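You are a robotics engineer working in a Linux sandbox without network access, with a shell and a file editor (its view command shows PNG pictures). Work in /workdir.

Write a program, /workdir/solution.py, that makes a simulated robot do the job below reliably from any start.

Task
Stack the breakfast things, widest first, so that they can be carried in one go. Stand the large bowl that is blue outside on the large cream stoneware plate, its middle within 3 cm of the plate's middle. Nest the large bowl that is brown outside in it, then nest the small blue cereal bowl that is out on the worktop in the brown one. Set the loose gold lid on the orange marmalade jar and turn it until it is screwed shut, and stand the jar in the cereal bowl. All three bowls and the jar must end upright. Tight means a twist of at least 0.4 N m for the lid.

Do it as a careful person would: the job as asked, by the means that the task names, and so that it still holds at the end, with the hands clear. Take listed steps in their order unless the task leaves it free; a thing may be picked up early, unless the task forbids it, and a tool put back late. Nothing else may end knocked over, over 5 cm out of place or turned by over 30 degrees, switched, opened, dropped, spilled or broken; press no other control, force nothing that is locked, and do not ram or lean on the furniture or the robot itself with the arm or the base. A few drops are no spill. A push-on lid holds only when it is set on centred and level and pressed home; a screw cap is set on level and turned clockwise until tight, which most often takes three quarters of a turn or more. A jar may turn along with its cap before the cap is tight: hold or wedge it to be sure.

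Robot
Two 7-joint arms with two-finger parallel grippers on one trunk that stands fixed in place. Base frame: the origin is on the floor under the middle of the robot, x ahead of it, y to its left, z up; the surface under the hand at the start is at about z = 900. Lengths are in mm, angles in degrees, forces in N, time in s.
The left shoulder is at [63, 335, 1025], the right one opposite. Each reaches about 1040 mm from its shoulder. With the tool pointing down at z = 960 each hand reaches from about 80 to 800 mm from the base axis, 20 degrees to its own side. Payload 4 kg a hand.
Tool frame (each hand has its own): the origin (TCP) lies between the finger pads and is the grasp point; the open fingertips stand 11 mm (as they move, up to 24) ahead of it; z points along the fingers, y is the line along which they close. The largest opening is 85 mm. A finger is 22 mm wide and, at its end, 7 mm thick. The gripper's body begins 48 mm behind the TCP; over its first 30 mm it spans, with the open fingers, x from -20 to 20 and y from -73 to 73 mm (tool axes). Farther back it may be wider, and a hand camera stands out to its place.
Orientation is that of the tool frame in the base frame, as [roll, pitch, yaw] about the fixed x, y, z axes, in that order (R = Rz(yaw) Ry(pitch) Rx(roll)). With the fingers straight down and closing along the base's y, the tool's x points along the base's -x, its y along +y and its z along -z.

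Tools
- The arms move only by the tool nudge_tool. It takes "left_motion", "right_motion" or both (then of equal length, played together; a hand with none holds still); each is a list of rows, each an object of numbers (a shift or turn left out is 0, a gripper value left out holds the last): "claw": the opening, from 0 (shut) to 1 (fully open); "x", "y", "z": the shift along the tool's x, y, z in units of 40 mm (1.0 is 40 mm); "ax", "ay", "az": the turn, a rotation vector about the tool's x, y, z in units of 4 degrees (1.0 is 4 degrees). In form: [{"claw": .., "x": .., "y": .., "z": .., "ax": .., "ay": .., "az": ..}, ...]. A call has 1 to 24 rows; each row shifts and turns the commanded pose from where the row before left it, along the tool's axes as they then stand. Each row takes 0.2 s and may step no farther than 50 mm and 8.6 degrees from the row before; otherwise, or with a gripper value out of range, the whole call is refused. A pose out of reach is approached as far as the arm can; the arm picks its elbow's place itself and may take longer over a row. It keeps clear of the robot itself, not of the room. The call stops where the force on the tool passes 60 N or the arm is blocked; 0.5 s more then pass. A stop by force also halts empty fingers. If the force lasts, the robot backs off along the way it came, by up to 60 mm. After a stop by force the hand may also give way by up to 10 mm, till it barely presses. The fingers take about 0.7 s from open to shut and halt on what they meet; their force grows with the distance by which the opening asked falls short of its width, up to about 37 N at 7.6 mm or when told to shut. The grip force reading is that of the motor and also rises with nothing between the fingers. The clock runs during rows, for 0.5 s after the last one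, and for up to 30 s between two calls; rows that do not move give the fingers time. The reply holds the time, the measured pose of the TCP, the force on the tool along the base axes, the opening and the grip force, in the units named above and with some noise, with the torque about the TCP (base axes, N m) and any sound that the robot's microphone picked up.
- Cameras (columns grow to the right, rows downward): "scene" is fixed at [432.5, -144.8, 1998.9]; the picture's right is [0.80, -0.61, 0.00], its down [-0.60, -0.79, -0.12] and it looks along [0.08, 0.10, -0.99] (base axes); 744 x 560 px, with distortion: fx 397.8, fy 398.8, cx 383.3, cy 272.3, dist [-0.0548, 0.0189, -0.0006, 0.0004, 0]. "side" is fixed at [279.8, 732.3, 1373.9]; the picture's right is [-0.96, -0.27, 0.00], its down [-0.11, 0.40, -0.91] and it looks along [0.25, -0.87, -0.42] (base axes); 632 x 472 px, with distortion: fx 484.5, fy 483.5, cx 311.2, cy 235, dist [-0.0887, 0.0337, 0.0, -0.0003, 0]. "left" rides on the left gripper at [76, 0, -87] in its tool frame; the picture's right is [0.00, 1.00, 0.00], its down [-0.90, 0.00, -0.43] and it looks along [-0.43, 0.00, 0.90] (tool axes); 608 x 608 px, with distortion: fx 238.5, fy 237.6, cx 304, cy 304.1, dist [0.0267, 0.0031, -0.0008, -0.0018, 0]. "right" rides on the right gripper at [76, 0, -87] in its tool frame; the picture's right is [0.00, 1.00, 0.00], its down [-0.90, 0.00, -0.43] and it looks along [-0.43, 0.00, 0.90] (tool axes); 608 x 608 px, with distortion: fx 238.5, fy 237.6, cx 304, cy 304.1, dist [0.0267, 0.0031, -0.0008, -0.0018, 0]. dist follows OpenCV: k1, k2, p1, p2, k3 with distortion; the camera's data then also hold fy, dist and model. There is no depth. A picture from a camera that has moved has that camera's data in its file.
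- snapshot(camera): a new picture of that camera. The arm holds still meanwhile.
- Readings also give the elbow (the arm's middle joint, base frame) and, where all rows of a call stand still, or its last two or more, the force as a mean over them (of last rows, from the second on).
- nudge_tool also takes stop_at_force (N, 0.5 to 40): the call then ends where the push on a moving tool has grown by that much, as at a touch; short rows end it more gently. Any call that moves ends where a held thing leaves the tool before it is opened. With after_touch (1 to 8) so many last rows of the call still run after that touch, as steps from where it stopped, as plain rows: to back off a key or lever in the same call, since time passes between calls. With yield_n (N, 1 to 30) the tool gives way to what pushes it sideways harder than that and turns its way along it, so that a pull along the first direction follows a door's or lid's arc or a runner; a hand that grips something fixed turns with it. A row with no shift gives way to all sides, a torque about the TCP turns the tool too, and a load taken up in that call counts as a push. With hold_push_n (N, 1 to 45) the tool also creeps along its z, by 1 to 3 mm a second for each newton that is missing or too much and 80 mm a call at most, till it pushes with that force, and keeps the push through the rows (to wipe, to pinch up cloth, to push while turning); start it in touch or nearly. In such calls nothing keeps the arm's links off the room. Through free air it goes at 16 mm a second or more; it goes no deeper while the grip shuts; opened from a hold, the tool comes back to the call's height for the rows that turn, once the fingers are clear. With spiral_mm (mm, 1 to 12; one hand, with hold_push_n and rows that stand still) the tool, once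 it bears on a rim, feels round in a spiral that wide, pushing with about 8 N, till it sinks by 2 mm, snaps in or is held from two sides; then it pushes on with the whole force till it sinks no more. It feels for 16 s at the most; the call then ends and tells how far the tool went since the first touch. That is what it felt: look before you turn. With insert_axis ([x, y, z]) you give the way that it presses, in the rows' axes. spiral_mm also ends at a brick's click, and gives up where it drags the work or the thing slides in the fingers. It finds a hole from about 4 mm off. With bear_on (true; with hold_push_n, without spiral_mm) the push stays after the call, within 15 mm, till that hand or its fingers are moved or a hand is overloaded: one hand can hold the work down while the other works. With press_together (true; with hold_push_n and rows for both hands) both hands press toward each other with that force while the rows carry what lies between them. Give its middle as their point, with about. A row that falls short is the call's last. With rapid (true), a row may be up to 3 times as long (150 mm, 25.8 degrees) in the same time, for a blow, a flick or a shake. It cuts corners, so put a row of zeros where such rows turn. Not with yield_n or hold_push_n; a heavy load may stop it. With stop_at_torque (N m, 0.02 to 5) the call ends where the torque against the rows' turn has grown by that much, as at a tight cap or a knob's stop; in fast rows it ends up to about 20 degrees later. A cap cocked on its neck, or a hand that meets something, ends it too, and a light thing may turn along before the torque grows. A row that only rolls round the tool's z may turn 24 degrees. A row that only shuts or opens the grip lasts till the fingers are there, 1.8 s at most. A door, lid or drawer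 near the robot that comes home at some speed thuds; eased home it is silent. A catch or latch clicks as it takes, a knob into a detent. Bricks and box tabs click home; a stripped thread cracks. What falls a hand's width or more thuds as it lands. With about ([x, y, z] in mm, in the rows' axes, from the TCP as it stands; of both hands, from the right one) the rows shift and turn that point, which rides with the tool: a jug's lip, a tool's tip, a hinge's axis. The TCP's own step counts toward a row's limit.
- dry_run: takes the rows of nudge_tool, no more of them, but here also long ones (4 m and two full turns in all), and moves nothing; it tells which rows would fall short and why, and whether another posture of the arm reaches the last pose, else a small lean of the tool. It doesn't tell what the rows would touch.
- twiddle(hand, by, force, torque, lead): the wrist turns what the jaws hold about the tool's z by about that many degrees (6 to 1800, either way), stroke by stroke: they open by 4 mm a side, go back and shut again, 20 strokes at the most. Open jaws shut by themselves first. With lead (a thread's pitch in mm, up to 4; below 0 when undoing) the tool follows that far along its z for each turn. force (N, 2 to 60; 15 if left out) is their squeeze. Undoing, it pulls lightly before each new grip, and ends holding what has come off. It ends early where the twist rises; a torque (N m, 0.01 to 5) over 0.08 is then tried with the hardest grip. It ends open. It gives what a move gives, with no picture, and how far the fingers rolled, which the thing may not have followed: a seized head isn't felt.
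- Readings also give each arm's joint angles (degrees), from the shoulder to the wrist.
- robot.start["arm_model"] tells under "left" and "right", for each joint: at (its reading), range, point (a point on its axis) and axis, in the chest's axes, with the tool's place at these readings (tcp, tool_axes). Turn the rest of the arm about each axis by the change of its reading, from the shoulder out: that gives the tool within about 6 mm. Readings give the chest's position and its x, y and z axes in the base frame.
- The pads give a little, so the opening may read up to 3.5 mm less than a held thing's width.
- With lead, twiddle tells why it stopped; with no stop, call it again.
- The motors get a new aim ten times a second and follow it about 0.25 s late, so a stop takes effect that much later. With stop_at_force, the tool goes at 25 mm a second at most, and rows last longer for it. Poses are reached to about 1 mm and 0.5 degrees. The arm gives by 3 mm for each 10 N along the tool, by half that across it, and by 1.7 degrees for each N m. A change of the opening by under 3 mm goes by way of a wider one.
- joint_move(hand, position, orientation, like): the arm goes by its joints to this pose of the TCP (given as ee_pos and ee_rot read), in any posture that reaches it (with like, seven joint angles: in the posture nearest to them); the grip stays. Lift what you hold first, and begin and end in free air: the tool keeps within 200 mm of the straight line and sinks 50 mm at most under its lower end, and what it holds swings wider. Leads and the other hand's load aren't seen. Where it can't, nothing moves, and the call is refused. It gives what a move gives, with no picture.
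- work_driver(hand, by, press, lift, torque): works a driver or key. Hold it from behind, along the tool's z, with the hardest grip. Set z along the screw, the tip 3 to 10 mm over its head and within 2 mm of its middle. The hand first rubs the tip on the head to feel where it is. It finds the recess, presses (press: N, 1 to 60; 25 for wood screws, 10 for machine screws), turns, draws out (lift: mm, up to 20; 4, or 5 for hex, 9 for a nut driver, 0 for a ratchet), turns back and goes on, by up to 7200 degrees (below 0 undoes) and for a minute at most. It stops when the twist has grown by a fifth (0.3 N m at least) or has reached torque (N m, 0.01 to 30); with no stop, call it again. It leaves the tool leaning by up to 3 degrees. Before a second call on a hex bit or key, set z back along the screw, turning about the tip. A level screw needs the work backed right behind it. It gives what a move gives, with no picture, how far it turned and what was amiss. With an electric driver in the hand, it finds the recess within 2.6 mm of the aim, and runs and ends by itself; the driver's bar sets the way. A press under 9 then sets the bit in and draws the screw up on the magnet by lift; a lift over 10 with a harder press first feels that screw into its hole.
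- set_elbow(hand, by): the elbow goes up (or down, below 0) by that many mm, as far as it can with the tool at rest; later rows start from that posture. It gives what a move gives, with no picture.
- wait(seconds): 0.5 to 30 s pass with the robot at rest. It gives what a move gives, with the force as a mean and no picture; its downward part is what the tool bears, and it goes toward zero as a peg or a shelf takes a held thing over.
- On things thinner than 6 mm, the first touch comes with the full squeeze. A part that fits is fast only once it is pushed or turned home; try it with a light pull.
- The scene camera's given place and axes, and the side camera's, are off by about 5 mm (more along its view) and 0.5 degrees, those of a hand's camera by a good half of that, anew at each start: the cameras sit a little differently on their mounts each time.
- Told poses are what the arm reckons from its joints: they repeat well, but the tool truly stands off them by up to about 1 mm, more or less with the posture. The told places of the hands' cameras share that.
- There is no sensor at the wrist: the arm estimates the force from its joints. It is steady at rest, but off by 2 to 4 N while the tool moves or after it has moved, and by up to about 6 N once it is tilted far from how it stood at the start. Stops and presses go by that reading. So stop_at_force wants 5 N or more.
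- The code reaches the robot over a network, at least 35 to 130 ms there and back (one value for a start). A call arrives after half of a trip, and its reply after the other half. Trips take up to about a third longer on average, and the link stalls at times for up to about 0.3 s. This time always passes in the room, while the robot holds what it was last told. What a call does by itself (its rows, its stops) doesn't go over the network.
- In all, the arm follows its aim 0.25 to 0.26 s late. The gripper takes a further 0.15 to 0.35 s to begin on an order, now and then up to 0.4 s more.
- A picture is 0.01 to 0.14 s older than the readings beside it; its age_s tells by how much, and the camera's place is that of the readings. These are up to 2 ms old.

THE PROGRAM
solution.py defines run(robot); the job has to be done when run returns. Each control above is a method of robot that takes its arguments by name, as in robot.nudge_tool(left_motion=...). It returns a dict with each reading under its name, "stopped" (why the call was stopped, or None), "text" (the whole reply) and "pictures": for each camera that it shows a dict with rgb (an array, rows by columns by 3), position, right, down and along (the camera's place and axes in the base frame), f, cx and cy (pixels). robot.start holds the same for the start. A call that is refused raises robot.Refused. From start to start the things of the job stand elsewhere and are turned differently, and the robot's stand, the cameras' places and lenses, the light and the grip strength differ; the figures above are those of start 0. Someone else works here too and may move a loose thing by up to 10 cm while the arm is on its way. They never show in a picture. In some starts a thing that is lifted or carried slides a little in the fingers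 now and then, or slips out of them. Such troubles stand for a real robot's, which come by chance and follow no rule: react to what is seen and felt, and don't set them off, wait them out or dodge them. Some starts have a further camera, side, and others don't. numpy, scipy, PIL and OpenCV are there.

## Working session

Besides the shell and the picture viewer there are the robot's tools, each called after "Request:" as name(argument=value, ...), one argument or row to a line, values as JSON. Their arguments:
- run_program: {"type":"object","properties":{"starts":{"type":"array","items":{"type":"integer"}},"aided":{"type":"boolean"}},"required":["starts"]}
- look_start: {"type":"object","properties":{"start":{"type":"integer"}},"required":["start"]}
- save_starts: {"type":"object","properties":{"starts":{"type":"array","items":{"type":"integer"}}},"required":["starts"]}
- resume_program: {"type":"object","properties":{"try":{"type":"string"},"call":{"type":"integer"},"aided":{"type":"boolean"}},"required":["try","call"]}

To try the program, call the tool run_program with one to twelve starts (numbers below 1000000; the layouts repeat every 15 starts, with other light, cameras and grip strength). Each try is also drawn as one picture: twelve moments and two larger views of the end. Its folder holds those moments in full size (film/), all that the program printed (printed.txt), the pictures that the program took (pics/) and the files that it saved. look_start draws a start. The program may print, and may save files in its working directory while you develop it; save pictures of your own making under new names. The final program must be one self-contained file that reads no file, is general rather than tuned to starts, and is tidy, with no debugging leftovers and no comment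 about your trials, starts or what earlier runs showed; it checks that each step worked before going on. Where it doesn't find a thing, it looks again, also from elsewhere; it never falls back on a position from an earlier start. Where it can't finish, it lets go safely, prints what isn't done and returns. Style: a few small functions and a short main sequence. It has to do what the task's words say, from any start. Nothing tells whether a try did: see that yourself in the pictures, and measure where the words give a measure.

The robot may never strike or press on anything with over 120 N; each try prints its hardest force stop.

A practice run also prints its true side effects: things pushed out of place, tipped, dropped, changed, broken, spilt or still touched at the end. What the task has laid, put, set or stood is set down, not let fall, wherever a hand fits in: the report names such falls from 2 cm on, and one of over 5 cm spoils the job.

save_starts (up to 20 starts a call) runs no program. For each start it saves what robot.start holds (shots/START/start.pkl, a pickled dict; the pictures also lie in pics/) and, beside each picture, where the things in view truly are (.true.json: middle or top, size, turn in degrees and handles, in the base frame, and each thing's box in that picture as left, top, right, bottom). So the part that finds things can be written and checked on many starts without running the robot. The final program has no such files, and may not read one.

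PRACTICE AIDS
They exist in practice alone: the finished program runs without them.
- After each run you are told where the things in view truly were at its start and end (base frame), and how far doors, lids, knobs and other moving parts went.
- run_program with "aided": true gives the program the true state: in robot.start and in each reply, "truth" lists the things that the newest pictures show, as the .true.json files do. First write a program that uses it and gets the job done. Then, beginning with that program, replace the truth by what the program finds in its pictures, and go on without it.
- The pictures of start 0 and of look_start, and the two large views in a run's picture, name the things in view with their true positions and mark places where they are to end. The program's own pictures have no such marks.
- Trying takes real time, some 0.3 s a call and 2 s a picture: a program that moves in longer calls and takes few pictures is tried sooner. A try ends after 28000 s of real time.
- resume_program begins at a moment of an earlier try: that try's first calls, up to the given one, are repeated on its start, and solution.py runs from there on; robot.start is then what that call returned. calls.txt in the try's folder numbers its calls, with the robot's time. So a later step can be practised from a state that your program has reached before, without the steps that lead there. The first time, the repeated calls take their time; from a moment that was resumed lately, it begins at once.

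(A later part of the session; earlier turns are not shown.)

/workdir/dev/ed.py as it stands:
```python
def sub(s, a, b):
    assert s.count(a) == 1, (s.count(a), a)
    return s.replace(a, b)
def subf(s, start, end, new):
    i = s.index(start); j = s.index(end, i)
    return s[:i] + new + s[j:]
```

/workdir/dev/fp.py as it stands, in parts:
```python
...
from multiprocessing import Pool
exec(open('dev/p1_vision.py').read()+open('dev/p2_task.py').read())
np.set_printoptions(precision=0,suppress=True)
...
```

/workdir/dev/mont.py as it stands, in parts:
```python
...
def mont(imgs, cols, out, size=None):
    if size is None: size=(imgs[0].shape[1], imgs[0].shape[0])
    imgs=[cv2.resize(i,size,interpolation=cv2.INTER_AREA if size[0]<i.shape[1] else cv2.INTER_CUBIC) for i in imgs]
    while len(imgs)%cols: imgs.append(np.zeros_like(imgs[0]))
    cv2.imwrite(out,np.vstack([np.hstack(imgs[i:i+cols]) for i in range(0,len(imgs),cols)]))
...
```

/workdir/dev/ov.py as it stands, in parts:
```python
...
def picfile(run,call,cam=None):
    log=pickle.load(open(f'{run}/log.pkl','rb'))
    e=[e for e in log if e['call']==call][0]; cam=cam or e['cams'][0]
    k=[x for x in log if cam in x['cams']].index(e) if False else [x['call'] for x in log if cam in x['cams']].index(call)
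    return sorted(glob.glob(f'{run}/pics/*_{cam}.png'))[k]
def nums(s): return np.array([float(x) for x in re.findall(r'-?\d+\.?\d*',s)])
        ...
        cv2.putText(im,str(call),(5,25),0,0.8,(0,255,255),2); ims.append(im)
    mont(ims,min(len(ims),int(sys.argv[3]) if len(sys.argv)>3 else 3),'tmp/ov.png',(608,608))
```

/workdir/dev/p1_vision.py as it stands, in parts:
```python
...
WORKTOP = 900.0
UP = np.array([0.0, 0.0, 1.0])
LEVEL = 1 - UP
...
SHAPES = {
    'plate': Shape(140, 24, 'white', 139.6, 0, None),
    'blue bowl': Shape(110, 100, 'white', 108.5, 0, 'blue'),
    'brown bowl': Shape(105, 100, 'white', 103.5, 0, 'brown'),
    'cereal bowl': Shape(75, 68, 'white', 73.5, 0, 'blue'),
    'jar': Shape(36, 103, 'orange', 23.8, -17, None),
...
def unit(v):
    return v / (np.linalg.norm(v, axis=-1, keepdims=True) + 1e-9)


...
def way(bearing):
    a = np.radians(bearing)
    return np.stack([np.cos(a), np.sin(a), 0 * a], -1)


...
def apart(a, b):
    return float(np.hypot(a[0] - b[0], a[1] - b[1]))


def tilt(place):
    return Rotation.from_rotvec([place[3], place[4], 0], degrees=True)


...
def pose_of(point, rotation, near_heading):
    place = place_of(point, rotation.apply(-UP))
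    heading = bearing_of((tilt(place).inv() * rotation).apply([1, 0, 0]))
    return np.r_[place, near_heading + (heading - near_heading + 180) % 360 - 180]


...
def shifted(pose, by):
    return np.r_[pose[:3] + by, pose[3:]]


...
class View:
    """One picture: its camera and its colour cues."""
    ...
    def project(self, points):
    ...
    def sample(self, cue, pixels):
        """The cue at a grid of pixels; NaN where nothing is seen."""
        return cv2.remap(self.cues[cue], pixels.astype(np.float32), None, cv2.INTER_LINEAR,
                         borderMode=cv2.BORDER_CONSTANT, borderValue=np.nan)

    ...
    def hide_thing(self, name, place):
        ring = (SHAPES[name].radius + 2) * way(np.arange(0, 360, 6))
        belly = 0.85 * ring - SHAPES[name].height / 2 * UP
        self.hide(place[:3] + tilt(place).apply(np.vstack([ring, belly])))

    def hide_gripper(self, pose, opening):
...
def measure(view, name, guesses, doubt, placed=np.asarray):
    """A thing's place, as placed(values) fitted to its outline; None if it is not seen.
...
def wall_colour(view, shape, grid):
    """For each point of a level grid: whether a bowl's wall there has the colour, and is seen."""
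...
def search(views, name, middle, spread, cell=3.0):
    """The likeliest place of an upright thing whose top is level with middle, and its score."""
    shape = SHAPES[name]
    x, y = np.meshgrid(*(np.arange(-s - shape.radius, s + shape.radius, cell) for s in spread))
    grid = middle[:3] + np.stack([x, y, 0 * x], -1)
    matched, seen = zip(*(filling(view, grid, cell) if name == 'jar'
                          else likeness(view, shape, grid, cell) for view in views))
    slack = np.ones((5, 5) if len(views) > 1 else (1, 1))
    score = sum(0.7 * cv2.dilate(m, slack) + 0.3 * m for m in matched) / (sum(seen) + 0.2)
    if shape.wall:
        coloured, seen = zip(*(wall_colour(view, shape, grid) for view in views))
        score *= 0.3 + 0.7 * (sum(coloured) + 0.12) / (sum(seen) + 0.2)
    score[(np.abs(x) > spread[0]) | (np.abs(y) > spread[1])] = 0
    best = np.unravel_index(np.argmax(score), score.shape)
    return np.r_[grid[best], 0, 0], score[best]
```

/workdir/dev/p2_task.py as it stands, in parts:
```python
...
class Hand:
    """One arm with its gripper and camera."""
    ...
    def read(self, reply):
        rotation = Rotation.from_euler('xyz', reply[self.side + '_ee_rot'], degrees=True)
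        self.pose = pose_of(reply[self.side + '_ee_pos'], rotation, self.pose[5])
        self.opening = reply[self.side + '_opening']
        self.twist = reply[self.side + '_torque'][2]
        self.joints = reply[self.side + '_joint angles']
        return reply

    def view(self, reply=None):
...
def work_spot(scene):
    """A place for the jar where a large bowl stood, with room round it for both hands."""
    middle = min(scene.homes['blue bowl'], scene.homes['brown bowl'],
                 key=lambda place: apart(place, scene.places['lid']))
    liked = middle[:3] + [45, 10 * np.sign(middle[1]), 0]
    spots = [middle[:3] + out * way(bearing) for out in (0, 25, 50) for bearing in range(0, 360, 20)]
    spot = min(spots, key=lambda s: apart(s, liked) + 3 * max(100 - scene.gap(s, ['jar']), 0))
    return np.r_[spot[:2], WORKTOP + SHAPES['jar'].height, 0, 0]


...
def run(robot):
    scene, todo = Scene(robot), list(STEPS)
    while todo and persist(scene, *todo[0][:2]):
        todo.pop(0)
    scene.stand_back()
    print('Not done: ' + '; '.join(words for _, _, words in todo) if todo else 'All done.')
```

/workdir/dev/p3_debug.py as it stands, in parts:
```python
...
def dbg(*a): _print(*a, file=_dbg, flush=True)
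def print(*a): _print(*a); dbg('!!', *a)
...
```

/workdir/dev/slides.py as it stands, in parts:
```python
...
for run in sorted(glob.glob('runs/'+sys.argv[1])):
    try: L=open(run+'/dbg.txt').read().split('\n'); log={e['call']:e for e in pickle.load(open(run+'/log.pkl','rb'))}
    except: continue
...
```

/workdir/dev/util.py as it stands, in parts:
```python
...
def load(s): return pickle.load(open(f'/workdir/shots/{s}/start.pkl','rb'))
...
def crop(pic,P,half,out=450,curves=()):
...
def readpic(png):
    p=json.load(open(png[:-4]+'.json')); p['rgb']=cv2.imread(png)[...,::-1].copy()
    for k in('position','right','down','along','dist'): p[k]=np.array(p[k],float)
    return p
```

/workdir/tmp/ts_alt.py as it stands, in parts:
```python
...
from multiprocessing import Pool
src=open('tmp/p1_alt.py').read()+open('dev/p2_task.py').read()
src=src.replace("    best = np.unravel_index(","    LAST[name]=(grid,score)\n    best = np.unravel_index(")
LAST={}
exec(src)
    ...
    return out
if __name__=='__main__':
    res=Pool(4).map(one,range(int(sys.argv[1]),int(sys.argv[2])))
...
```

Request:
run_program(
  starts=[26,64,69,29,70,52,57,67,6,17,4,36],
  aided=true,
)

```text
start 26: the program ran to its end; ended at 71 s after 38 calls; force stops 0; side effects: none; picture: runs/032_start26/film.png
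truly, at the start (base frame, mm): serving bowl middle [415.0, 149.0, 950.0], turned -83.0 degrees; large stoneware plate middle [433.0, -158.0, 912.0], turned -177.0 degrees; serving bowl middle [399.0, -437.0, 950.0], turned 98.0 degrees; serving bowl top [415.0, 149.0, 908.0], turned -83.0 degrees; cereal bowl middle [821.0, 94.0, 934.0], turned -177.0 degrees; serving bowl brown top [399.0, -437.0, 908.0], turned 98.0 degrees; orange marmalade jar middle [630.0, -10.0, 951.0], turned -90.0 degrees; dirty bowl top [821.0, 94.0, 908.0], turned -177.0 degrees; lid middle [630.0, 130.0, 907.0], turned -90.0 degrees; mug middle [400.0, 382.0, 947.0], turned -90.0 degrees
truly, at the end (base frame, mm): serving bowl middle [415.0, 149.0, 950.0], turned -83.0 degrees; large stoneware plate middle [433.0, -158.0, 912.0], turned -177.0 degrees; serving bowl middle [399.0, -437.0, 950.0], turned 98.0 degrees; serving bowl top [415.0, 149.0, 908.0], turned -83.0 degrees; cereal bowl middle [821.0, 94.0, 934.0], turned -177.0 degrees; serving bowl brown top [399.0, -437.0, 908.0], turned 98.0 degrees; orange marmalade jar middle [630.0, -10.0, 951.0], turned -90.0 degrees; dirty bowl top [821.0, 94.0, 908.0], turned -177.0 degrees; lid middle [630.0, 130.0, 907.0], turned -90.0 degrees; steel scourer middle [750.0, 278.0, 916.0]; wall cupboard light button middle [761.0, -40.0, 1406.0], slid to -0.0 (shut 0.0, open 2.0); sponge middle [702.0, 363.0, 916.0]; spray bottle trigger middle [950.0, 108.0, 1125.0], turned to -0.0 degrees (shut 0.0, open 20.0); washing-up liquid flip lid middle [945.0, 195.0, 1120.0], turned to -0.0 degrees (shut 0.0, open 150.0); spray bottle middle [950.0, 72.0, 1035.0], turned -90.0 degrees; dish rack middle [820.0, -215.0, 963.0], turned -90.0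 degrees
truly, parts that move: wall cupboard light button slides from 0 (shut) to 2 (open) mm: -0 at the start, -0 to -0 on the way, -0 at the end; spray bottle trigger turns from 0 (shut) to 20 (open) degrees: -0 at the start, -0 to -0 on the way, -0 at the end; washing-up liquid flip lid turns from 0 (shut) to 150 (open) degrees: -0 at the start, -0 to -0 on the way, -0 at the end

start 64: the program ran to its end; ended at 59 s after 36 calls; force stops 0; side effects: none; picture: runs/032_start64/film.png
truly, at the start (base frame, mm): serving bowl middle [470.0, 220.0, 950.0], turned -90.0 degrees; large stoneware plate middle [468.0, -63.0, 912.0], turned 88.0 degrees; serving bowl middle [450.0, -415.0, 950.0], turned -176.0 degrees; serving bowl top [470.0, 220.0, 908.0], turned -90.0 degrees; cereal bowl middle [850.0, 154.0, 934.0], turned 162.0 degrees; serving bowl brown top [450.0, -415.0, 908.0], turned -176.0 degrees; orange marmalade jar middle [680.0, 40.0, 951.0], turned -90.0 degrees; dirty bowl top [850.0, 154.0, 908.0], turned 162.0 degrees; mug middle [450.0, 432.0, 947.0], turned -90.0 degrees
truly, at the end (base frame, mm): serving bowl middle [470.0, 220.0, 950.0], turned -90.0 degrees; large stoneware plate middle [468.0, -63.0, 912.0], turned 88.0 degrees; serving bowl middle [450.0, -415.0, 950.0], turned -176.0 degrees; serving bowl top [470.0, 220.0, 908.0], turned -90.0 degrees; cereal bowl middle [850.0, 154.0, 934.0], turned 162.0 degrees; serving bowl brown top [450.0, -415.0, 908.0], turned -176.0 degrees; orange marmalade jar middle [680.0, 40.0, 951.0], turned -90.0 degrees; dirty bowl top [850.0, 154.0, 908.0], turned 162.0 degrees; lid middle [680.0, 180.0, 907.0], turned -90.0 degrees; steel scourer middle [800.0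, 328.0, 916.0]; sponge middle [752.0, 413.0, 916.0]; spray bottle trigger middle [1000.0, 159.0, 1125.0], turned to -0.0 degrees (shut 0.0, open 20.0); washing-up liquid flip lid middle [995.0, 245.0, 1120.0], turned to -0.0 degrees (shut 0.0, open 150.0); spray bottle middle [1000.0, 122.0, 1035.0], turned -90.0 degrees; dish brush middle [450.0, -700.0, 920.0], turned -90.0 degrees; notepad middle [647.0, -420.0, 904.0], turned -90.0 degrees
truly, parts that move: spray bottle trigger turns from 0 (shut) to 20 (open) degrees: -0 at the start, -0 to -0 on the way, -0 at the end; washing-up liquid flip lid turns from 0 (shut) to 150 (open) degrees: -0 at the start, -0 to -0 on the way, -0 at the end

start 69: the program ran to its end; ended at 59 s after 36 calls; force stops 0; side effects: none; picture: runs/032_start69/film.png
truly, at the start (base frame, mm): serving bowl middle [398.0, 225.0, 950.0], turned -96.0 degrees; large stoneware plate middle [390.0, -50.0, 912.0], turned -90.0 degrees; serving bowl middle [354.0, -373.0, 950.0], turned -86.0 degrees; serving bowl top [398.0, 225.0, 908.0], turned -96.0 degrees; cereal bowl middle [748.0, 157.0, 934.0], turned 170.0 degrees; serving bowl brown top [354.0, -373.0, 908.0], turned -86.0 degrees; orange marmalade jar middle [591.0, 274.0, 951.0], turned 2.0 degrees; dirty bowl top [748.0, 157.0, 908.0], turned 170.0 degrees; mug middle [350.0, 432.0, 947.0], turned -90.0 degrees; lid middle [580.0, 180.0, 907.0], turned -90.0 degrees
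truly, at the end (base frame, mm): serving bowl middle [398.0, 225.0, 950.0], turned -96.0 degrees; large stoneware plate middle [390.0, -50.0, 912.0], turned -90.0 degrees; serving bowl middle [354.0, -373.0, 950.0], turned -86.0 degrees; serving bowl top [398.0, 225.0, 908.0], turned -96.0 degrees; cereal bowl middle [748.0, 157.0, 934.0], turned 170.0 degrees; serving bowl brown top [354.0, -373.0, 908.0], turned -86.0 degrees; orange marmalade jar middle [591.0, 274.0, 951.0], turned 2.0 degrees; dirty bowl top [748.0, 157.0, 908.0], turned 170.0 degrees; lid middle [580.0, 180.0, 907.0], turned -90.0 degrees; steel scourer middle [700.0, 328.0, 916.0]; sponge middle [652.0, 413.0, 916.0]; spray bottle trigger middle [900.0, 158.0, 1125.0], turned to -0.0 degrees (shut 0.0, open 20.0); washing-up liquid flip lid middle [895.0, 245.0, 1120.0], turned to -0.0 degrees (shut 0.0, open 150.0); spray bottle middle [900.0, 122.0, 1035.0], turned -90.0 degrees; notepad middle [547.0, -420.0, 904.0], turned -90.0 degrees; mug middle [350.0, 432.0, 947.0], turned -90.0 degrees
truly, parts that move: spray bottle trigger turns from 0 (shut) to 20 (open) degrees: -0 at the start, -0 to -0 on the way, -0 at the end; washing-up liquid flip lid turns from 0 (shut) to 150 (open) degrees: -0 at the start, -0 to -0 on the way, -0 at the end

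start 29: the program ran to its end; ended at 69 s after 38 calls; force stops 0; side effects: none; picture: runs/032_start29/film.png
truly, at the start (base frame, mm): serving bowl middle [396.0, 170.0, 950.0], turned -180.0 degrees; large stoneware plate middle [440.0, -100.0, 912.0], turned -90.0 degrees; serving bowl middle [394.0, -396.0, 950.0], turned -94.0 degrees; serving bowl top [396.0, 170.0, 908.0], turned -180.0 degrees; cereal bowl middle [799.0, 126.0, 934.0], turned 69.0 degrees; serving bowl brown top [394.0, -396.0, 908.0], turned -94.0 degrees; orange marmalade jar middle [630.0, -10.0, 951.0], turned -90.0 degrees; dirty bowl top [799.0, 126.0, 908.0], turned 69.0 degrees; mug middle [400.0, 382.0, 947.0], turned -90.0 degrees; lid middle [630.0, 130.0, 907.0], turned -90.0 degrees
truly, at the end (base frame, mm): serving bowl middle [396.0, 170.0, 950.0], turned -180.0 degrees; large stoneware plate middle [440.0, -100.0, 912.0], turned -90.0 degrees; serving bowl middle [394.0, -396.0, 950.0], turned -94.0 degrees; serving bowl top [396.0, 170.0, 908.0], turned -180.0 degrees; cereal bowl middle [799.0, 126.0, 934.0], turned 69.0 degrees; serving bowl brown top [394.0, -396.0, 908.0], turned -94.0 degrees; orange marmalade jar middle [630.0, -10.0, 951.0], turned -90.0 degrees; dirty bowl top [799.0, 126.0, 908.0], turned 69.0 degrees; lid middle [630.0, 130.0, 907.0], turned -90.0 degrees; steel scourer middle [750.0, 278.0, 916.0]; wall cupboard light button middle [761.0, -40.0, 1406.0], slid to -0.0 (shut 0.0, open 2.0); sponge middle [702.0, 363.0, 916.0]; spray bottle trigger middle [950.0, 108.0, 1125.0], turned to -0.0 degrees (shut 0.0, open 20.0); washing-up liquid flip lid middle [945.0, 195.0, 1120.0], turned to -0.0 degrees (shut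 0.0, open 150.0); spray bottle middle [950.0, 72.0, 1035.0], turned -90.0 degrees; mug middle [400.0, 382.0, 947.0], turned -90.0 degrees
truly, parts that move: wall cupboard light button slides from 0 (shut) to 2 (open) mm: -0 at the start, -0 to -0 on the way, -0 at the end; spray bottle trigger turns from 0 (shut) to 20 (open) degrees: -0 at the start, -0 to -0 on the way, -0 at the end; washing-up liquid flip lid turns from 0 (shut) to 150 (open) degrees: -0 at the start, -0 to -0 on the way, -0 at the end

start 70: the program ran to its end; ended at 59 s after 36 calls; force stops 0; side effects: none; picture: runs/032_start70/film.png
truly, at the start (base frame, mm): serving bowl middle [370.0, 220.0, 950.0], turned -90.0 degrees; large stoneware plate middle [390.0, -50.0, 912.0], turned -90.0 degrees; serving bowl middle [367.0, -397.0, 950.0], turned -97.0 degrees; serving bowl top [370.0, 220.0, 908.0], turned -90.0 degrees; cereal bowl middle [745.0, 163.0, 934.0], turned -122.0 degrees; serving bowl brown top [367.0, -397.0, 908.0], turned -97.0 degrees; orange marmalade jar middle [580.0, 40.0, 951.0], turned -90.0 degrees; dirty bowl top [745.0, 163.0, 908.0], turned -122.0 degrees; mug middle [350.0, 432.0, 947.0], turned -90.0 degrees; lid middle [580.0, 180.0, 907.0], turned -90.0 degrees; notepad middle [547.0, -420.0, 904.0], turned -90.0 degrees
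truly, at the end (base frame, mm): serving bowl middle [370.0, 220.0, 950.0], turned -90.0 degrees; large stoneware plate middle [390.0, -50.0, 912.0], turned -90.0 degrees; serving bowl middle [367.0, -397.0, 950.0], turned -97.0 degrees; serving bowl top [370.0, 220.0, 908.0], turned -90.0 degrees; cereal bowl middle [745.0, 163.0, 934.0], turned -122.0 degrees; serving bowl brown top [367.0, -397.0, 908.0], turned -97.0 degrees; orange marmalade jar middle [580.0, 40.0, 951.0], turned -90.0 degrees; dirty bowl top [745.0, 163.0, 908.0], turned -122.0 degrees; lid middle [580.0, 180.0, 907.0], turned -90.0 degrees; steel scourer middle [700.0, 328.0, 916.0]; sponge middle [652.0, 413.0, 916.0]; spray bottle trigger middle [900.0, 158.0, 1125.0], turned to -0.0 degrees (shut 0.0, open 20.0); notepad middle [547.0, -420.0, 904.0], turned -90.0 degrees; washing-up liquid flip lid middle [895.0, 245.0, 1120.0], turned to -0.0 degrees (shut 0.0, open 150.0); spray bottle middle [900.0, 122.0, 1035.0], turned -90.0 degrees; dish brush middle [350.0, -700.0, 920.0], turned -90.0 degrees
truly, parts that move: spray bottle trigger turns from 0 (shut) to 20 (open) degrees: -0 at the start, -0 to -0 on the way, -0 at the end; washing-up liquid flip lid turns from 0 (shut) to 150 (open) degrees: -0 at the start, -0 to -0 on the way, -0 at the end

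start 52: the program ran to its end; ended at 60 s after 37 calls; force stops 0; side effects: none; picture: runs/032_start52/film.png
truly, at the start (base frame, mm): serving bowl middle [420.0, 220.0, 950.0], turned -90.0 degrees; large stoneware plate middle [440.0, -50.0, 912.0], turned -90.0 degrees; serving bowl middle [375.0, -347.0, 950.0], turned -174.0 degrees; serving bowl top [420.0, 220.0, 908.0], turned -90.0 degrees; cereal bowl middle [788.0, 169.0, 934.0], turned 80.0 degrees; serving bowl brown top [375.0, -347.0, 908.0], turned -174.0 degrees; orange marmalade jar middle [630.0, 40.0, 951.0], turned -90.0 degrees; dirty bowl top [788.0, 169.0, 908.0], turned 80.0 degrees; mug middle [400.0, 432.0, 947.0], turned -90.0 degrees; lid middle [630.0, 180.0, 907.0], turned -90.0 degrees
truly, at the end (base frame, mm): serving bowl middle [420.0, 220.0, 950.0], turned -90.0 degrees; large stoneware plate middle [440.0, -50.0, 912.0], turned -90.0 degrees; serving bowl middle [375.0, -347.0, 950.0], turned -174.0 degrees; serving bowl top [420.0, 220.0, 908.0], turned -90.0 degrees; cereal bowl middle [788.0, 169.0, 934.0], turned 80.0 degrees; serving bowl brown top [375.0, -347.0, 908.0], turned -174.0 degrees; orange marmalade jar middle [630.0, 40.0, 951.0], turned -90.0 degrees; dirty bowl top [788.0, 169.0, 908.0], turned 80.0 degrees; lid middle [630.0, 180.0, 907.0], turned -90.0 degrees; steel scourer middle [750.0, 328.0, 916.0]; sponge middle [702.0, 413.0, 916.0]; spray bottle trigger middle [950.0, 158.0, 1125.0], turned to -0.0 degrees (shut 0.0, open 20.0); washing-up liquid flip lid middle [945.0, 245.0, 1120.0], turned to -0.0 degrees (shut 0.0, open 150.0); spray bottle middle [950.0, 122.0, 1035.0], turned -90.0 degrees; notepad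 middle [597.0, -420.0, 904.0], turned -90.0 degrees; mug middle [400.0, 432.0, 947.0], turned -90.0 degrees
truly, parts that move: spray bottle trigger turns from 0 (shut) to 20 (open) degrees: -0 at the start, -0 to -0 on the way, -0 at the end; washing-up liquid flip lid turns from 0 (shut) to 150 (open) degrees: -0 at the start, -0 to -0 on the way, -0 at the end

start 57: the program ran to its end; ended at 59 s after 36 calls; force stops 0; side effects: none; picture: runs/032_start57/film.png
truly, at the start (base frame, mm): serving bowl middle [370.0, 220.0, 950.0], turned -90.0 degrees; large stoneware plate middle [390.0, -50.0, 912.0], turned -90.0 degrees; serving bowl middle [334.0, -385.0, 950.0], turned -2.0 degrees; serving bowl top [370.0, 220.0, 908.0], turned -90.0 degrees; cereal bowl middle [709.0, 168.0, 934.0], turned 175.0 degrees; serving bowl brown top [334.0, -385.0, 908.0], turned -2.0 degrees; orange marmalade jar middle [580.0, 40.0, 951.0], turned -90.0 degrees; dirty bowl top [709.0, 168.0, 908.0], turned 175.0 degrees; lid middle [580.0, 180.0, 907.0], turned -90.0 degrees; mug middle [350.0, 432.0, 947.0], turned -90.0 degrees; notepad middle [547.0, -420.0, 904.0], turned -90.0 degrees
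truly, at the end (base frame, mm): serving bowl middle [370.0, 220.0, 950.0], turned -90.0 degrees; large stoneware plate middle [390.0, -50.0, 912.0], turned -90.0 degrees; serving bowl middle [334.0, -385.0, 950.0], turned -2.0 degrees; serving bowl top [370.0, 220.0, 908.0], turned -90.0 degrees; cereal bowl middle [709.0, 168.0, 934.0], turned 175.0 degrees; serving bowl brown top [334.0, -385.0, 908.0], turned -2.0 degrees; orange marmalade jar middle [580.0, 40.0, 951.0], turned -90.0 degrees; dirty bowl top [709.0, 168.0, 908.0], turned 175.0 degrees; lid middle [580.0, 180.0, 907.0], turned -90.0 degrees; steel scourer middle [700.0, 328.0, 916.0]; sponge middle [652.0, 413.0, 916.0]; spray bottle trigger middle [900.0, 158.0, 1125.0], turned to -0.0 degrees (shut 0.0, open 20.0); washing-up liquid flip lid middle [895.0, 245.0, 1120.0], turned to -0.0 degrees (shut 0.0, open 150.0); spray bottle middle [900.0, 122.0, 1035.0], turned -90.0 degrees; mug middle [350.0, 432.0, 947.0], turned -90.0 degrees; dish rack middle [770.0, -165.0, 963.0], turned -90.0 degrees
truly, parts that move: spray bottle trigger turns from 0 (shut) to 20 (open) degrees: -0 at the start, -0 to -0 on the way, -0 at the end; washing-up liquid flip lid turns from 0 (shut) to 150 (open) degrees: -0 at the start, -0 to -0 on the way, -0 at the end

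start 67: the program ran to its end; ended at 61 s after 37 calls; force stops 0; side effects: none; picture: runs/032_start67/film.png
truly, at the start (base frame, mm): serving bowl middle [420.0, 220.0, 950.0], turned -90.0 degrees; large stoneware plate middle [440.0, -50.0, 912.0], turned -90.0 degrees; serving bowl middle [375.0, -347.0, 950.0], turned -174.0 degrees; serving bowl top [420.0, 220.0, 908.0], turned -90.0 degrees; cereal bowl middle [788.0, 169.0, 934.0], turned 80.0 degrees; serving bowl brown top [375.0, -347.0, 908.0], turned -174.0 degrees; orange marmalade jar middle [630.0, 40.0, 951.0], turned -90.0 degrees; dirty bowl top [788.0, 169.0, 908.0], turned 80.0 degrees; mug middle [400.0, 432.0, 947.0], turned -90.0 degrees; lid middle [630.0, 180.0, 907.0], turned -90.0 degrees
truly, at the end (base frame, mm): serving bowl middle [420.0, 220.0, 950.0], turned -90.0 degrees; large stoneware plate middle [440.0, -50.0, 912.0], turned -90.0 degrees; serving bowl middle [375.0, -347.0, 950.0], turned -174.0 degrees; serving bowl top [420.0, 220.0, 908.0], turned -90.0 degrees; cereal bowl middle [788.0, 169.0, 934.0], turned 80.0 degrees; serving bowl brown top [375.0, -347.0, 908.0], turned -174.0 degrees; orange marmalade jar middle [630.0, 40.0, 951.0], turned -90.0 degrees; dirty bowl top [788.0, 169.0, 908.0], turned 80.0 degrees; lid middle [630.0, 180.0, 907.0], turned -90.0 degrees; steel scourer middle [750.0, 328.0, 916.0]; sponge middle [702.0, 413.0, 916.0]; spray bottle trigger middle [950.0, 158.0, 1125.0], turned to -0.0 degrees (shut 0.0, open 20.0); washing-up liquid flip lid middle [945.0, 245.0, 1120.0], turned to -0.0 degrees (shut 0.0, open 150.0); spray bottle middle [950.0, 122.0, 1035.0], turned -90.0 degrees; notepad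 middle [597.0, -420.0, 904.0], turned -90.0 degrees; dish rack middle [820.0, -165.0, 963.0], turned -90.0 degrees
truly, parts that move: spray bottle trigger turns from 0 (shut) to 20 (open) degrees: -0 at the start, -0 to -0 on the way, -0 at the end; washing-up liquid flip lid turns from 0 (shut) to 150 (open) degrees: -0 at the start, -0 to -0 on the way, -0 at the end

start 6: the program ran to its end; ended at 58 s after 36 calls; force stops 0; side effects: none; picture: runs/032_start6/film.png
truly, at the start (base frame, mm): serving bowl middle [420.0, 220.0, 950.0], turned -90.0 degrees; large stoneware plate middle [440.0, -50.0, 912.0], turned -90.0 degrees; serving bowl middle [387.0, -353.0, 950.0], turned 156.0 degrees; serving bowl top [420.0, 220.0, 908.0], turned -90.0 degrees; cereal bowl middle [801.0, 180.0, 934.0], turned -12.0 degrees; serving bowl brown top [387.0, -353.0, 908.0], turned 156.0 degrees; orange marmalade jar middle [630.0, 40.0, 951.0], turned -90.0 degrees; dirty bowl top [801.0, 180.0, 908.0], turned -12.0 degrees; mug middle [400.0, 432.0, 947.0], turned -90.0 degrees; lid middle [630.0, 180.0, 907.0], turned -90.0 degrees
truly, at the end (base frame, mm): serving bowl middle [420.0, 220.0, 950.0], turned -90.0 degrees; large stoneware plate middle [440.0, -50.0, 912.0], turned -90.0 degrees; serving bowl middle [387.0, -353.0, 950.0], turned 156.0 degrees; serving bowl top [420.0, 220.0, 908.0], turned -90.0 degrees; cereal bowl middle [801.0, 180.0, 934.0], turned -12.0 degrees; serving bowl brown top [387.0, -353.0, 908.0], turned 156.0 degrees; orange marmalade jar middle [630.0, 40.0, 951.0], turned -90.0 degrees; dirty bowl top [801.0, 180.0, 908.0], turned -12.0 degrees; lid middle [630.0, 180.0, 907.0], turned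 -90.0 degrees; steel scourer middle [750.0, 328.0, 916.0]; wall cupboard light button middle [761.0, 10.0, 1406.0], slid to -0.0 (shut 0.0, open 2.0); sponge middle [702.0, 413.0, 916.0]; spray bottle trigger middle [950.0, 158.0, 1125.0], turned to -0.0 degrees (shut 0.0, open 20.0); washing-up liquid flip lid middle [945.0, 245.0, 1120.0], turned to -0.0 degrees (shut 0.0, open 150.0); spray bottle middle [950.0, 122.0, 1035.0], turned -90.0 degrees; mug middle [400.0, 432.0, 947.0], turned -90.0 degrees
truly, parts that move: wall cupboard light button slides from 0 (shut) to 2 (open) mm: -0 at the start, -0 to -0 on the way, -0 at the end; spray bottle trigger turns from 0 (shut) to 20 (open) degrees: -0 at the start, -0 to -0 on the way, -0 at the end; washing-up liquid flip lid turns from 0 (shut) to 150 (open) degrees: -0 at the start, -0 to -0 on the way, -0 at the end

start 17: the program ran to its end; ended at 58 s after 37 calls; force stops 0; side effects: none; picture: runs/032_start17/film.png
truly, at the start (base frame, mm): serving bowl middle [470.0, 270.0, 950.0], turned -90.0 degrees; large stoneware plate middle [490.0, 0.0, 912.0], turned -90.0 degrees; serving bowl middle [470.0, -280.0, 950.0], turned -90.0 degrees; serving bowl top [470.0, 270.0, 908.0], turned -90.0 degrees; cereal bowl middle [808.0, 250.0, 934.0], turned 93.0 degrees; serving bowl brown top [470.0, -280.0, 908.0], turned -90.0 degrees; orange marmalade jar middle [680.0, 90.0, 951.0], turned -90.0 degrees; dirty bowl top [808.0, 250.0, 908.0], turned 93.0 degrees; mug middle [450.0, 482.0, 947.0], turned -90.0 degrees; lid middle [680.0, 230.0, 907.0], turned -90.0 degrees
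truly, at the end (base frame, mm): serving bowl middle [470.0, 270.0, 950.0], turned -90.0 degrees; large stoneware plate middle [490.0, 0.0, 912.0], turned -90.0 degrees; serving bowl middle [470.0, -280.0, 950.0], turned -90.0 degrees; serving bowl top [470.0, 270.0, 908.0], turned -90.0 degrees; cereal bowl middle [808.0, 250.0, 934.0], turned 93.0 degrees; serving bowl brown top [470.0, -280.0, 908.0], turned -90.0 degrees; orange marmalade jar middle [680.0, 90.0, 951.0], turned -90.0 degrees; dirty bowl top [808.0, 250.0, 908.0], turned 93.0 degrees; lid middle [680.0, 230.0, 907.0], turned -90.0 degrees; steel scourer middle [800.0, 378.0, 916.0]; sponge middle [752.0, 463.0, 916.0]; spray bottle trigger middle [1000.0, 209.0, 1125.0], turned to -0.0 degrees (shut 0.0, open 20.0); washing-up liquid flip lid middle [995.0, 295.0, 1120.0], turned to -0.0 degrees (shut 0.0, open 150.0); spray bottle middle [1000.0, 172.0, 1035.0], turned -90.0 degrees; mug middle [450.0, 482.0, 947.0], turned -90.0 degrees; dish rack middle [870.0, -115.0, 963.0], turned -90.0 degrees
truly, parts that move: spray bottle trigger turns from 0 (shut) to 20 (open) degrees: -0 at the start, -0 to -0 on the way, -0 at the end; washing-up liquid flip lid turns from 0 (shut) to 150 (open) degrees: -0 at the start, -0 to -0 on the way, -0 at the end

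start 4: the program ran to its end; ended at 60 s after 36 calls; force stops 0; side effects: none; picture: runs/032_start4/film.png
truly, at the start (base frame, mm): serving bowl middle [470.0, 220.0, 950.0], turned -90.0 degrees; large stoneware plate middle [468.0, -63.0, 912.0], turned 88.0 degrees; serving bowl middle [450.0, -415.0, 950.0], turned -176.0 degrees; serving bowl top [470.0, 220.0, 908.0], turned -90.0 degrees; cereal bowl middle [850.0, 154.0, 934.0], turned 162.0 degrees; serving bowl brown top [450.0, -415.0, 908.0], turned -176.0 degrees; orange marmalade jar middle [680.0, 40.0, 951.0], turned -90.0 degrees; dirty bowl top [850.0, 154.0, 908.0], turned 162.0 degrees; mug middle [450.0, 432.0, 947.0], turned -90.0 degrees; lid middle [680.0, 180.0, 907.0], turned -90.0 degrees
truly, at the end (base frame, mm): serving bowl middle [470.0, 220.0, 950.0], turned -90.0 degrees; large stoneware plate middle [468.0, -63.0, 912.0], turned 88.0 degrees; serving bowl middle [450.0, -415.0, 950.0], turned -176.0 degrees; serving bowl top [470.0, 220.0, 908.0], turned -90.0 degrees; cereal bowl middle [850.0, 154.0, 934.0], turned 162.0 degrees; serving bowl brown top [450.0, -415.0, 908.0], turned -176.0 degrees; orange marmalade jar middle [680.0, 40.0, 951.0], turned -90.0 degrees; dirty bowl top [850.0, 154.0, 908.0], turned 162.0 degrees; lid middle [680.0, 180.0, 907.0], turned -90.0 degrees; steel scourer middle [800.0, 328.0, 916.0]; sponge middle [752.0, 413.0, 916.0]; spray bottle trigger middle [1000.0, 158.0, 1125.0], turned to -0.0 degrees (shut 0.0, open 20.0); washing-up liquid flip lid middle [995.0, 245.0, 1120.0], turned to -0.0 degrees (shut 0.0, open 150.0); dish brush middle [450.0, -700.0, 920.0], turned -90.0 degrees; spray bottle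 middle [1000.0, 122.0, 1035.0], turned -90.0 degrees; notepad middle [647.0, -420.0, 904.0], turned -90.0 degrees
truly, parts that move: spray bottle trigger turns from 0 (shut) to 20 (open) degrees: -0 at the start, -0 to -0 on the way, -0 at the end; washing-up liquid flip lid turns from 0 (shut) to 150 (open) degrees: -0 at the start, -0 to -0 on the way, -0 at the end

start 36: the program ran to its end; ended at 58 s after 36 calls; force stops 0; side effects: none; picture: runs/032_start36/film.png
truly, at the start (base frame, mm): serving bowl middle [420.0, 220.0, 950.0], turned -90.0 degrees; large stoneware plate middle [440.0, -50.0, 912.0], turned -90.0 degrees; serving bowl middle [387.0, -353.0, 950.0], turned 156.0 degrees; serving bowl top [420.0, 220.0, 908.0], turned -90.0 degrees; cereal bowl middle [801.0, 180.0, 934.0], turned -12.0 degrees; serving bowl brown top [387.0, -353.0, 908.0], turned 156.0 degrees; orange marmalade jar middle [630.0, 40.0, 951.0], turned -90.0 degrees; dirty bowl top [801.0, 180.0, 908.0], turned -12.0 degrees; lid middle [630.0, 180.0, 907.0], turned -90.0 degrees; mug middle [400.0, 432.0, 947.0], turned -90.0 degrees
truly, at the end (base frame, mm): serving bowl middle [420.0, 220.0, 950.0], turned -90.0 degrees; large stoneware plate middle [440.0, -50.0, 912.0], turned -90.0 degrees; serving bowl middle [387.0, -353.0, 950.0], turned 156.0 degrees; serving bowl top [420.0, 220.0, 908.0], turned -90.0 degrees; cereal bowl middle [801.0, 180.0, 934.0], turned -12.0 degrees; serving bowl brown top [387.0, -353.0, 908.0], turned 156.0 degrees; orange marmalade jar middle [630.0, 40.0, 951.0], turned -90.0 degrees; dirty bowl top [801.0, 180.0, 908.0], turned -12.0 degrees; lid middle [630.0, 180.0, 907.0], turned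 -90.0 degrees; steel scourer middle [750.0, 328.0, 916.0]; wall cupboard light button middle [761.0, 10.0, 1406.0], slid to -0.0 (shut 0.0, open 2.0); sponge middle [702.0, 413.0, 916.0]; spray bottle trigger middle [950.0, 158.0, 1125.0], turned to -0.0 degrees (shut 0.0, open 20.0); washing-up liquid flip lid middle [945.0, 245.0, 1120.0], turned to -0.0 degrees (shut 0.0, open 150.0); spray bottle middle [950.0, 122.0, 1035.0], turned -90.0 degrees; dish rack middle [820.0, -165.0, 963.0], turned -90.0 degrees
truly, parts that move: wall cupboard light button slides from 0 (shut) to 2 (open) mm: -0 at the start, -0 to -0 on the way, -0 at the end; spray bottle trigger turns from 0 (shut) to 20 (open) degrees: -0 at the start, -0 to -0 on the way, -0 at the end; washing-up liquid flip lid turns from 0 (shut) to 150 (open) degrees: -0 at the start, -0 to -0 on the way, -0 at the end
```

```bash
cd /workdir && grep -H ^LD runs/032*/dbg.txt | sed 's/runs.032_start//; s/.dbg.txt:LD//; s/, /,/g'; cat > dev/to.py <<'EOF'
# overview search: per post, score at the true place / best score elsewhere (other bowls hidden with errors, or not hidden)
import sys; sys.path.insert(0,'dev')
from util import load,truth,readpic
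import glob,re,pickle
from multiprocessing import Pool
src=open('dev/p1_vision.py').read()+open('dev/p2_task.py').read()
src=src.replace("    best = np.unravel_index(","    LAST[name]=(grid,score)\n    best = np.unravel_index(")
LAST={}
exec(src)
NAMES=sys.argv[2].split(','); ERR=float(sys.argv[3])
class R: pass
def one(run):
    log=pickle.load(open(run+'/log.pkl','rb')); T={}
    for e in log:
        for o in e.get('truth') or []:
            if 'centre' not in o: continue
            n=o['name']
            if n=='serving bowl': n='blue bowl' if max(o['size'])>215 else 'brown bowl'
            n={'large stoneware plate':'plate','orange marmalade jar':'jar'}.get(n,n)
            if n in SHAPES: T.setdefault(n,np.r_[o['centre'][:2],WORKTOP+SHAPES[n].height,0,0])
    files={c:sorted(glob.glob(f'{run}/pics/*_{c}.png')) for c in('left','right','scene')}
    ent={c:[e for e in log if c in e['cams']] for c in files}
    r=R(); r.start=log[0]; hands=[Hand(r,'left'),Hand(r,'right')]
    out=run[14:].ljust(3); rng=np.random.default_rng(1)
    for name in NAMES:
        out+=' | '
        for k in range(4):
            views=[]
            for h in hands:
                e=dict(ent[h.side][k],pictures={h.side:readpic(files[h.side][k])}); h.read(e); views.append(h.view(e))
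            views.append(View(readpic(files['scene'][k])))
            if k:
                for o in T:
                    if SHAPES[o].wall and o!=name:
                        p=shifted(T[o],ERR*way(rng.uniform(0,360)))
                        for v in views: v.hide_thing(o,p)
            search(views,name,np.r_[600,0,T[name][2]],(380,640)); grid,score=LAST[name]
            near=np.hypot(*(grid[...,:2]-T[name][:2]).transpose(2,0,1))<45
            a=(score*near).max(); b=np.unravel_index(np.argmax(score*~near),score.shape)
            twin=any(apart(grid[b],T[o])<45 for o in T if SHAPES[o].wall)
            out+=f' {a*100:2.0f}/{score[b]*100:2.0f}'+('T' if twin else ' ')+('!' if score[b]>a else ' ')
    return out
if __name__=='__main__':
    print('\n'.join(Pool(4).map(one,sorted(glob.glob('runs/'+sys.argv[1])))))
EOF
cp dev/p1_vision.py dev/p1_vision.bak031
sed -i 's/(sum(coloured) + 0.12)/(sum(coloured) + 0.0)/' dev/p1_vision.py; python3 dev/to.py '032*' 'blue bowl,brown bowl,cereal bowl' 25
```

```text
17 blu 1 [-1,-1,6]; pla 1 [-1,-2,0]; bro 1 [-1,-2,0]; cer 1 [-2,-1,1]; jar 1 [-2,0,0]; lid 1 [-2,-1,9]
26 blu 1 [2,0,2]; pla 1 [-1,1,0]; bro 1 [0,1,0]; cer 1 [1,1,2]; jar 1 [-1,1,0]; lid 1 [0,-1,10]
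29 blu 1 [0,2,0]; pla 1 [-4,0,0]; bro 1 [-2,-1,-1]; cer 1 [-1,2,1]; jar 1 [-3,-1,0]; lid 1 [-2,2,7]
36 blu 1 [0,-2,5]; pla 1 [0,-1,0]; bro 1 [1,0,0]; cer 1 [-1,-2,-1]; jar 1 [-1,-1,0]; lid 1 [-2,-2,7]
4 blu 1 [-2,-2,0]; pla 1 [1,-2,0]; bro 1 [1,-2,0]; cer 1 [-3,-2,0]; jar 1 [-4,0,0]; lid 1 [-4,-2,8]
52 blu 1 [-2,0,6]; pla 1 [-2,-2,0]; bro 1 [0,0,0]; cer 1 [-2,0,1]; jar 1 [-2,1,0]; lid 1 [-3,0,8]
57 blu 1 [-1,0,6]; pla 1 [0,-3,0]; bro 1 [0,-2,1]; cer 1 [-2,0,-1]; jar 1 [-2,0,0]; lid 1 [-2,-1,9]
6 blu 1 [0,-2,7]; pla 1 [0,1,0]; bro 1 [0,0,2]; cer 1 [0,-2,1]; jar 1 [1,-2,0]; lid 1 [-1,-2,4]
64 blu 1 [1,1,1]; pla 1 [0,1,0]; bro 1 [0,0,1]; cer 1 [1,1,2]; jar 1 [-1,2,0]; lid 1 [0,0,8]
67 blu 1 [-1,-2,4]; pla 1 [2,0,0]; bro 1 [2,1,1]; cer 1 [-2,-2,-1]; jar 1 [-2,-1,0]; lid 1 [-3,-2,8]
69 blu 1 [-1,-2,0]; pla 1 [1,0,0]; bro 1 [2,0,-1]; cer 1 [-2,-1,0]; jar 1 [-1,-1,0]; lid 1 [-3,-2,6]
70 blu 1 [1,-1,5]; pla 1 [-3,4,0]; bro 1 [-1,3,-1]; cer 1 [0,-1,0]; jar 1 [1,0,0]; lid 1 [0,-1,8]multiprocessing.pool.RemoteTraceback: 
"""
Traceback (most recent call last):
  File "/workdir/dev/to.py", line 30, in one
    e=dict(ent[h.side][k],pictures={h.side:readpic(files[h.side][k])}); h.read(e); views.append(h.view(e))
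                                                                        ~~~~~~^^^
  File "<string>", line 351, in read
KeyError: 'left_ee_rot'
"""

The above exception was the direct cause of the following exception:

Traceback (most recent call last):
  File "/workdir/dev/to.py", line 44, in <module>
    print('\n'.join(Pool(4).map(one,sorted(glob.glob('runs/'+sys.argv[1])))))
                    ~~~~~~~~~~~^^^^^^^^^^^^^^^^^^^^^^^^^^^^^^^^^^^^^^^^^^^^
KeyError: 'left_ee_rot'
```

```bash
cd /workdir && grep -n "coloured) +" dev/p1_vision.py && python3 - <<'EOF'
import sys; sys.path.insert(0,'dev')
from ed import *
s=open('dev/to.py').read()
if 'h.read(e)' in s:
    s=sub(s,"e=dict(ent[h.side][k],pictures={h.side:readpic(files[h.side][k])}); h.read(e); views.append(h.view(e))",
"""p=readpic(files[h.side][k])
                M=np.array([p['right'],p['down'],p['along']]).T@np.array([[0,1,0],[-.9,0,-.43],[-.43,0,.9]])/np.array([.99745,1,.99745])
                h.pose=pose_of(p['position']-M@[76,0,-87],Rotation.from_matrix(M),0); views.append(h.view({'pictures':{h.side:p}}))""")
    open('dev/to.py','w').write(s)
EOF
python3 dev/to.py '032*' 'blue bowl,brown bowl,cereal bowl' 25 2>&1 | tail -14
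```

```text
322:        score *= 0.3 + 0.7 * (sum(coloured) + 0.0) / (sum(seen) + 0.2)
17  |  75/23T  67/32T  65/25T  68/30T  |  80/20   63/35T  76/42T  76/27T  |  24/21   80/49T  84/54T  82/25T 
26  |  43/25T  46/20T  44/15   48/22T  |  54/20   43/21T  22/26T! 42/25   |  57/15   57/31   52/21T  52/38  
29  |  59/26T  63/27T  53/13   66/22T  |  40/17   45/34T  35/37T! 46/18   |  74/30   78/45   73/25T  77/31  
36  |  60/27T  51/20T  41/13   51/22T  |  48/17   40/18T  39/24T  41/22T  |  73/27   62/34T  45/32T  58/36T 
4   |  72/33T  64/31T  66/11   73/37T  |  71/18T  23/38T! 51/32T  24/21   |  60/23T  80/31T  81/51T  70/34T 
52  |  74/25T  63/28T  60/11   65/26T  |  21/18T  64/24T  59/43T  54/26   |  75/24   80/56T  81/36T  72/28  
57  |  63/29T  62/22T  65/15T  60/35T  |  22/17T  21/23T! 14/35T! 24/22T  |  64/29   67/52T  65/67T! 73/46T 
6   |  68/22T  70/28T  61/16T  69/20T  |  29/20   72/28T  57/28T  23/19T  |  74/32   78/22   64/22   76/35  
64  |  49/27T  34/22T  40/11   42/24T  |  53/16   45/23   41/26T  17/23 ! |  53/26   58/21   57/23   58/28T 
67  |  71/24T  60/31T  60/13   64/21T  |  24/17T  71/23T  65/39T  65/20   |  74/25   80/24T  82/30T  72/29T 
69  |  53/21T  57/34T  52/20   52/39T  |  70/23   58/22   71/33T  70/20   |  61/17T  62/19   56/28T  58/35T 
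70  |  65/25T  63/24T  53/25T  64/25T  |  36/22   65/28T  57/30T  62/19   |  77/23   82/36T  83/34T  79/49T 
```

```bash
cd /workdir && cat > tmp/w.py <<'EOF'
import sys,glob; sys.path.insert(0,'dev')
from util import *; from mont import mont
exec(open('dev/p1_vision.py').read())
run='runs/032_start57'; P=np.array([334,-385,1000.]); sh=SHAPES['brown bowl']; ims=[]
for c in('left','right','scene'):
    for f in sorted(glob.glob(f'{run}/pics/*_{c}.png'))[:4]:
        p=readpic(f); v=View(p); t=unit((v.eye-P)*LEVEL); w=P+.93*105*t-22*UP
        im=crop(p,w,110,300,[w[None]])
        col,seen=wall_colour(v,sh,P[None,None])
        cv2.putText(im,f'{c} {col[0,0]:.1f} {seen[0,0]} {(unit(v.eye-w)*t).sum():.2f}',(5,20),0,.6,(0,255,255),2); ims.append(im)
mont(ims,4,'tmp/ov.png',(300,300))
EOF
python3 tmp/w.py
```

```text
(no output)
```

View /workdir/tmp/ov.png

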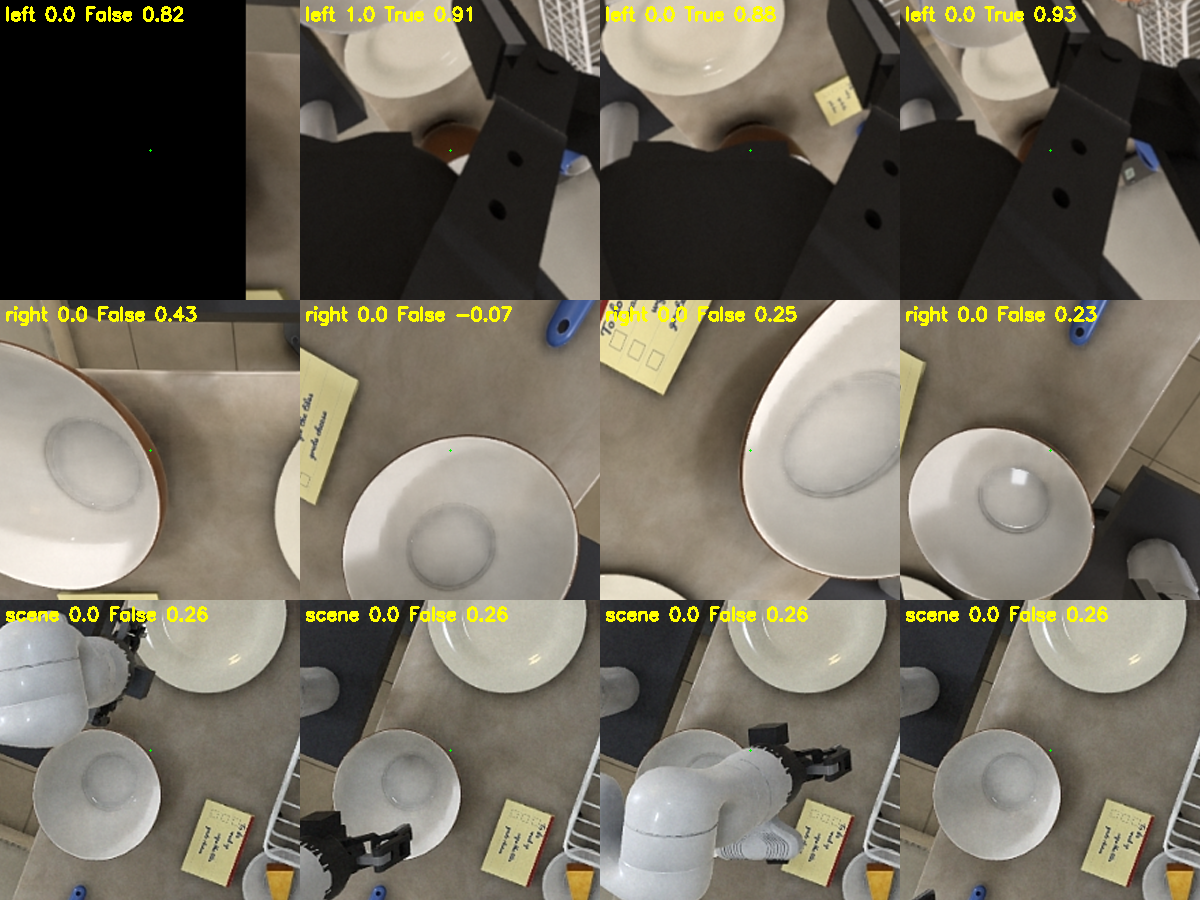

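```bash
cd /workdir && cp dev/p1_vision.bak031 dev/p1_vision.py && cat > dev/tc.py <<'EOF'
# colour along the rim in close pictures
import sys,re,glob,pickle; sys.path.insert(0,'dev')
from util import readpic
from ov import picfile,nums
from multiprocessing import Pool
exec(open('dev/p1_vision.py').read())
def one(run):
    out=[]; call=0; op=85; last=''
    for l in open(run+'/dbg.txt'):
        if l.startswith('#'):
            call=int(l.split()[0][1:]); m=re.search(r' o (\S+)',l)
            if m: op=float(m[1])
        m=re.match(r'\s+M (\w+ bowl) \[(.*?)\] -> (\[.*?\])',l)
        if not m: continue
        name=m[1]; pl=nums(m[3]); p=readpic(picfile(run,call)); v=View(p); sh=SHAPES[name]
        M=np.array([p['right'],p['down'],p['along']]).T@np.array([[0,1,0],[-.9,0,-.43],[-.43,0,.9]])/np.array([.99745,1,.99745])
        v.hide_gripper(pose_of(p['position']-M@[76,0,-87],Rotation.from_matrix(M),0),op)
        if op<40: continue
        pl=measure(v,name,[pl],[10,10,5,5,5])
        if pl is None: continue
        ring=(sh.edge+np.arange(0,4,.5))[:,None,None]*way(np.arange(0,360,3))
        pix=v.project(pl[:3]+ring@tilt(pl).as_matrix().T)
        r=[float(np.nanmean(v.sample(c,pix).max(0))) for c in('blue','brown')]
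        out.append((name,'far' if op>80 else 'near','worktop' if abs(pl[2]-900-sh.height)<14 else 'nested',run[5:],call,*r))
    return out
if __name__=='__main__':
    runs=[r for g in sys.argv[1:] for r in sorted(glob.glob('runs/'+g)) if '031_start26' not in r]
    R=sum(Pool(4).map(one,runs),[]); pickle.dump(R,open('tmp/tc.pkl','wb'))
    for k in sorted({r[:3] for r in R}):
        L=[r for r in R if r[:3]==k]
        print(k,len(L),'blue',np.percentile([r[5] for r in L],[0,10,50,100]).round(2),'brown',np.percentile([r[6] for r in L],[0,10,50,100]).round(2))
EOF
time python3 dev/tc.py '032*' '031*' '029*' '025*'
```

```text
('blue bowl', 'far', 'worktop') 12 blue [0.03 0.03 0.08 0.1 ] brown [0.   0.   0.   0.02]
('blue bowl', 'near', 'worktop') 42 blue [0.26 0.28 0.34 0.44] brown [0.   0.   0.01 0.11]
('brown bowl', 'far', 'nested') 4 blue [0.01 0.01 0.01 0.01] brown [0.35 0.36 0.39 0.4 ]
('brown bowl', 'far', 'worktop') 17 blue [0. 0. 0. 0.] brown [0.06 0.08 0.3  0.49]
('brown bowl', 'near', 'nested') 136 blue [0.   0.   0.   0.09] brown [0.03 0.17 0.29 0.44]
('brown bowl', 'near', 'worktop') 41 blue [0.   0.   0.   0.14] brown [0.26 0.29 0.33 0.39]
('cereal bowl', 'far', 'worktop') 14 blue [0.01 0.02 0.08 0.4 ] brown [0.   0.   0.   0.05]
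('cereal bowl', 'near', 'nested') 1 blue [0.2 0.2 0.2 0.2] brown [0. 0. 0. 0.]
('cereal bowl', 'near', 'worktop') 48 blue [0.2  0.3  0.33 0.39] brown [0.   0.   0.14 0.16]
real	0m23.481s
user	0m43.245s
sys	0m0.740s
```

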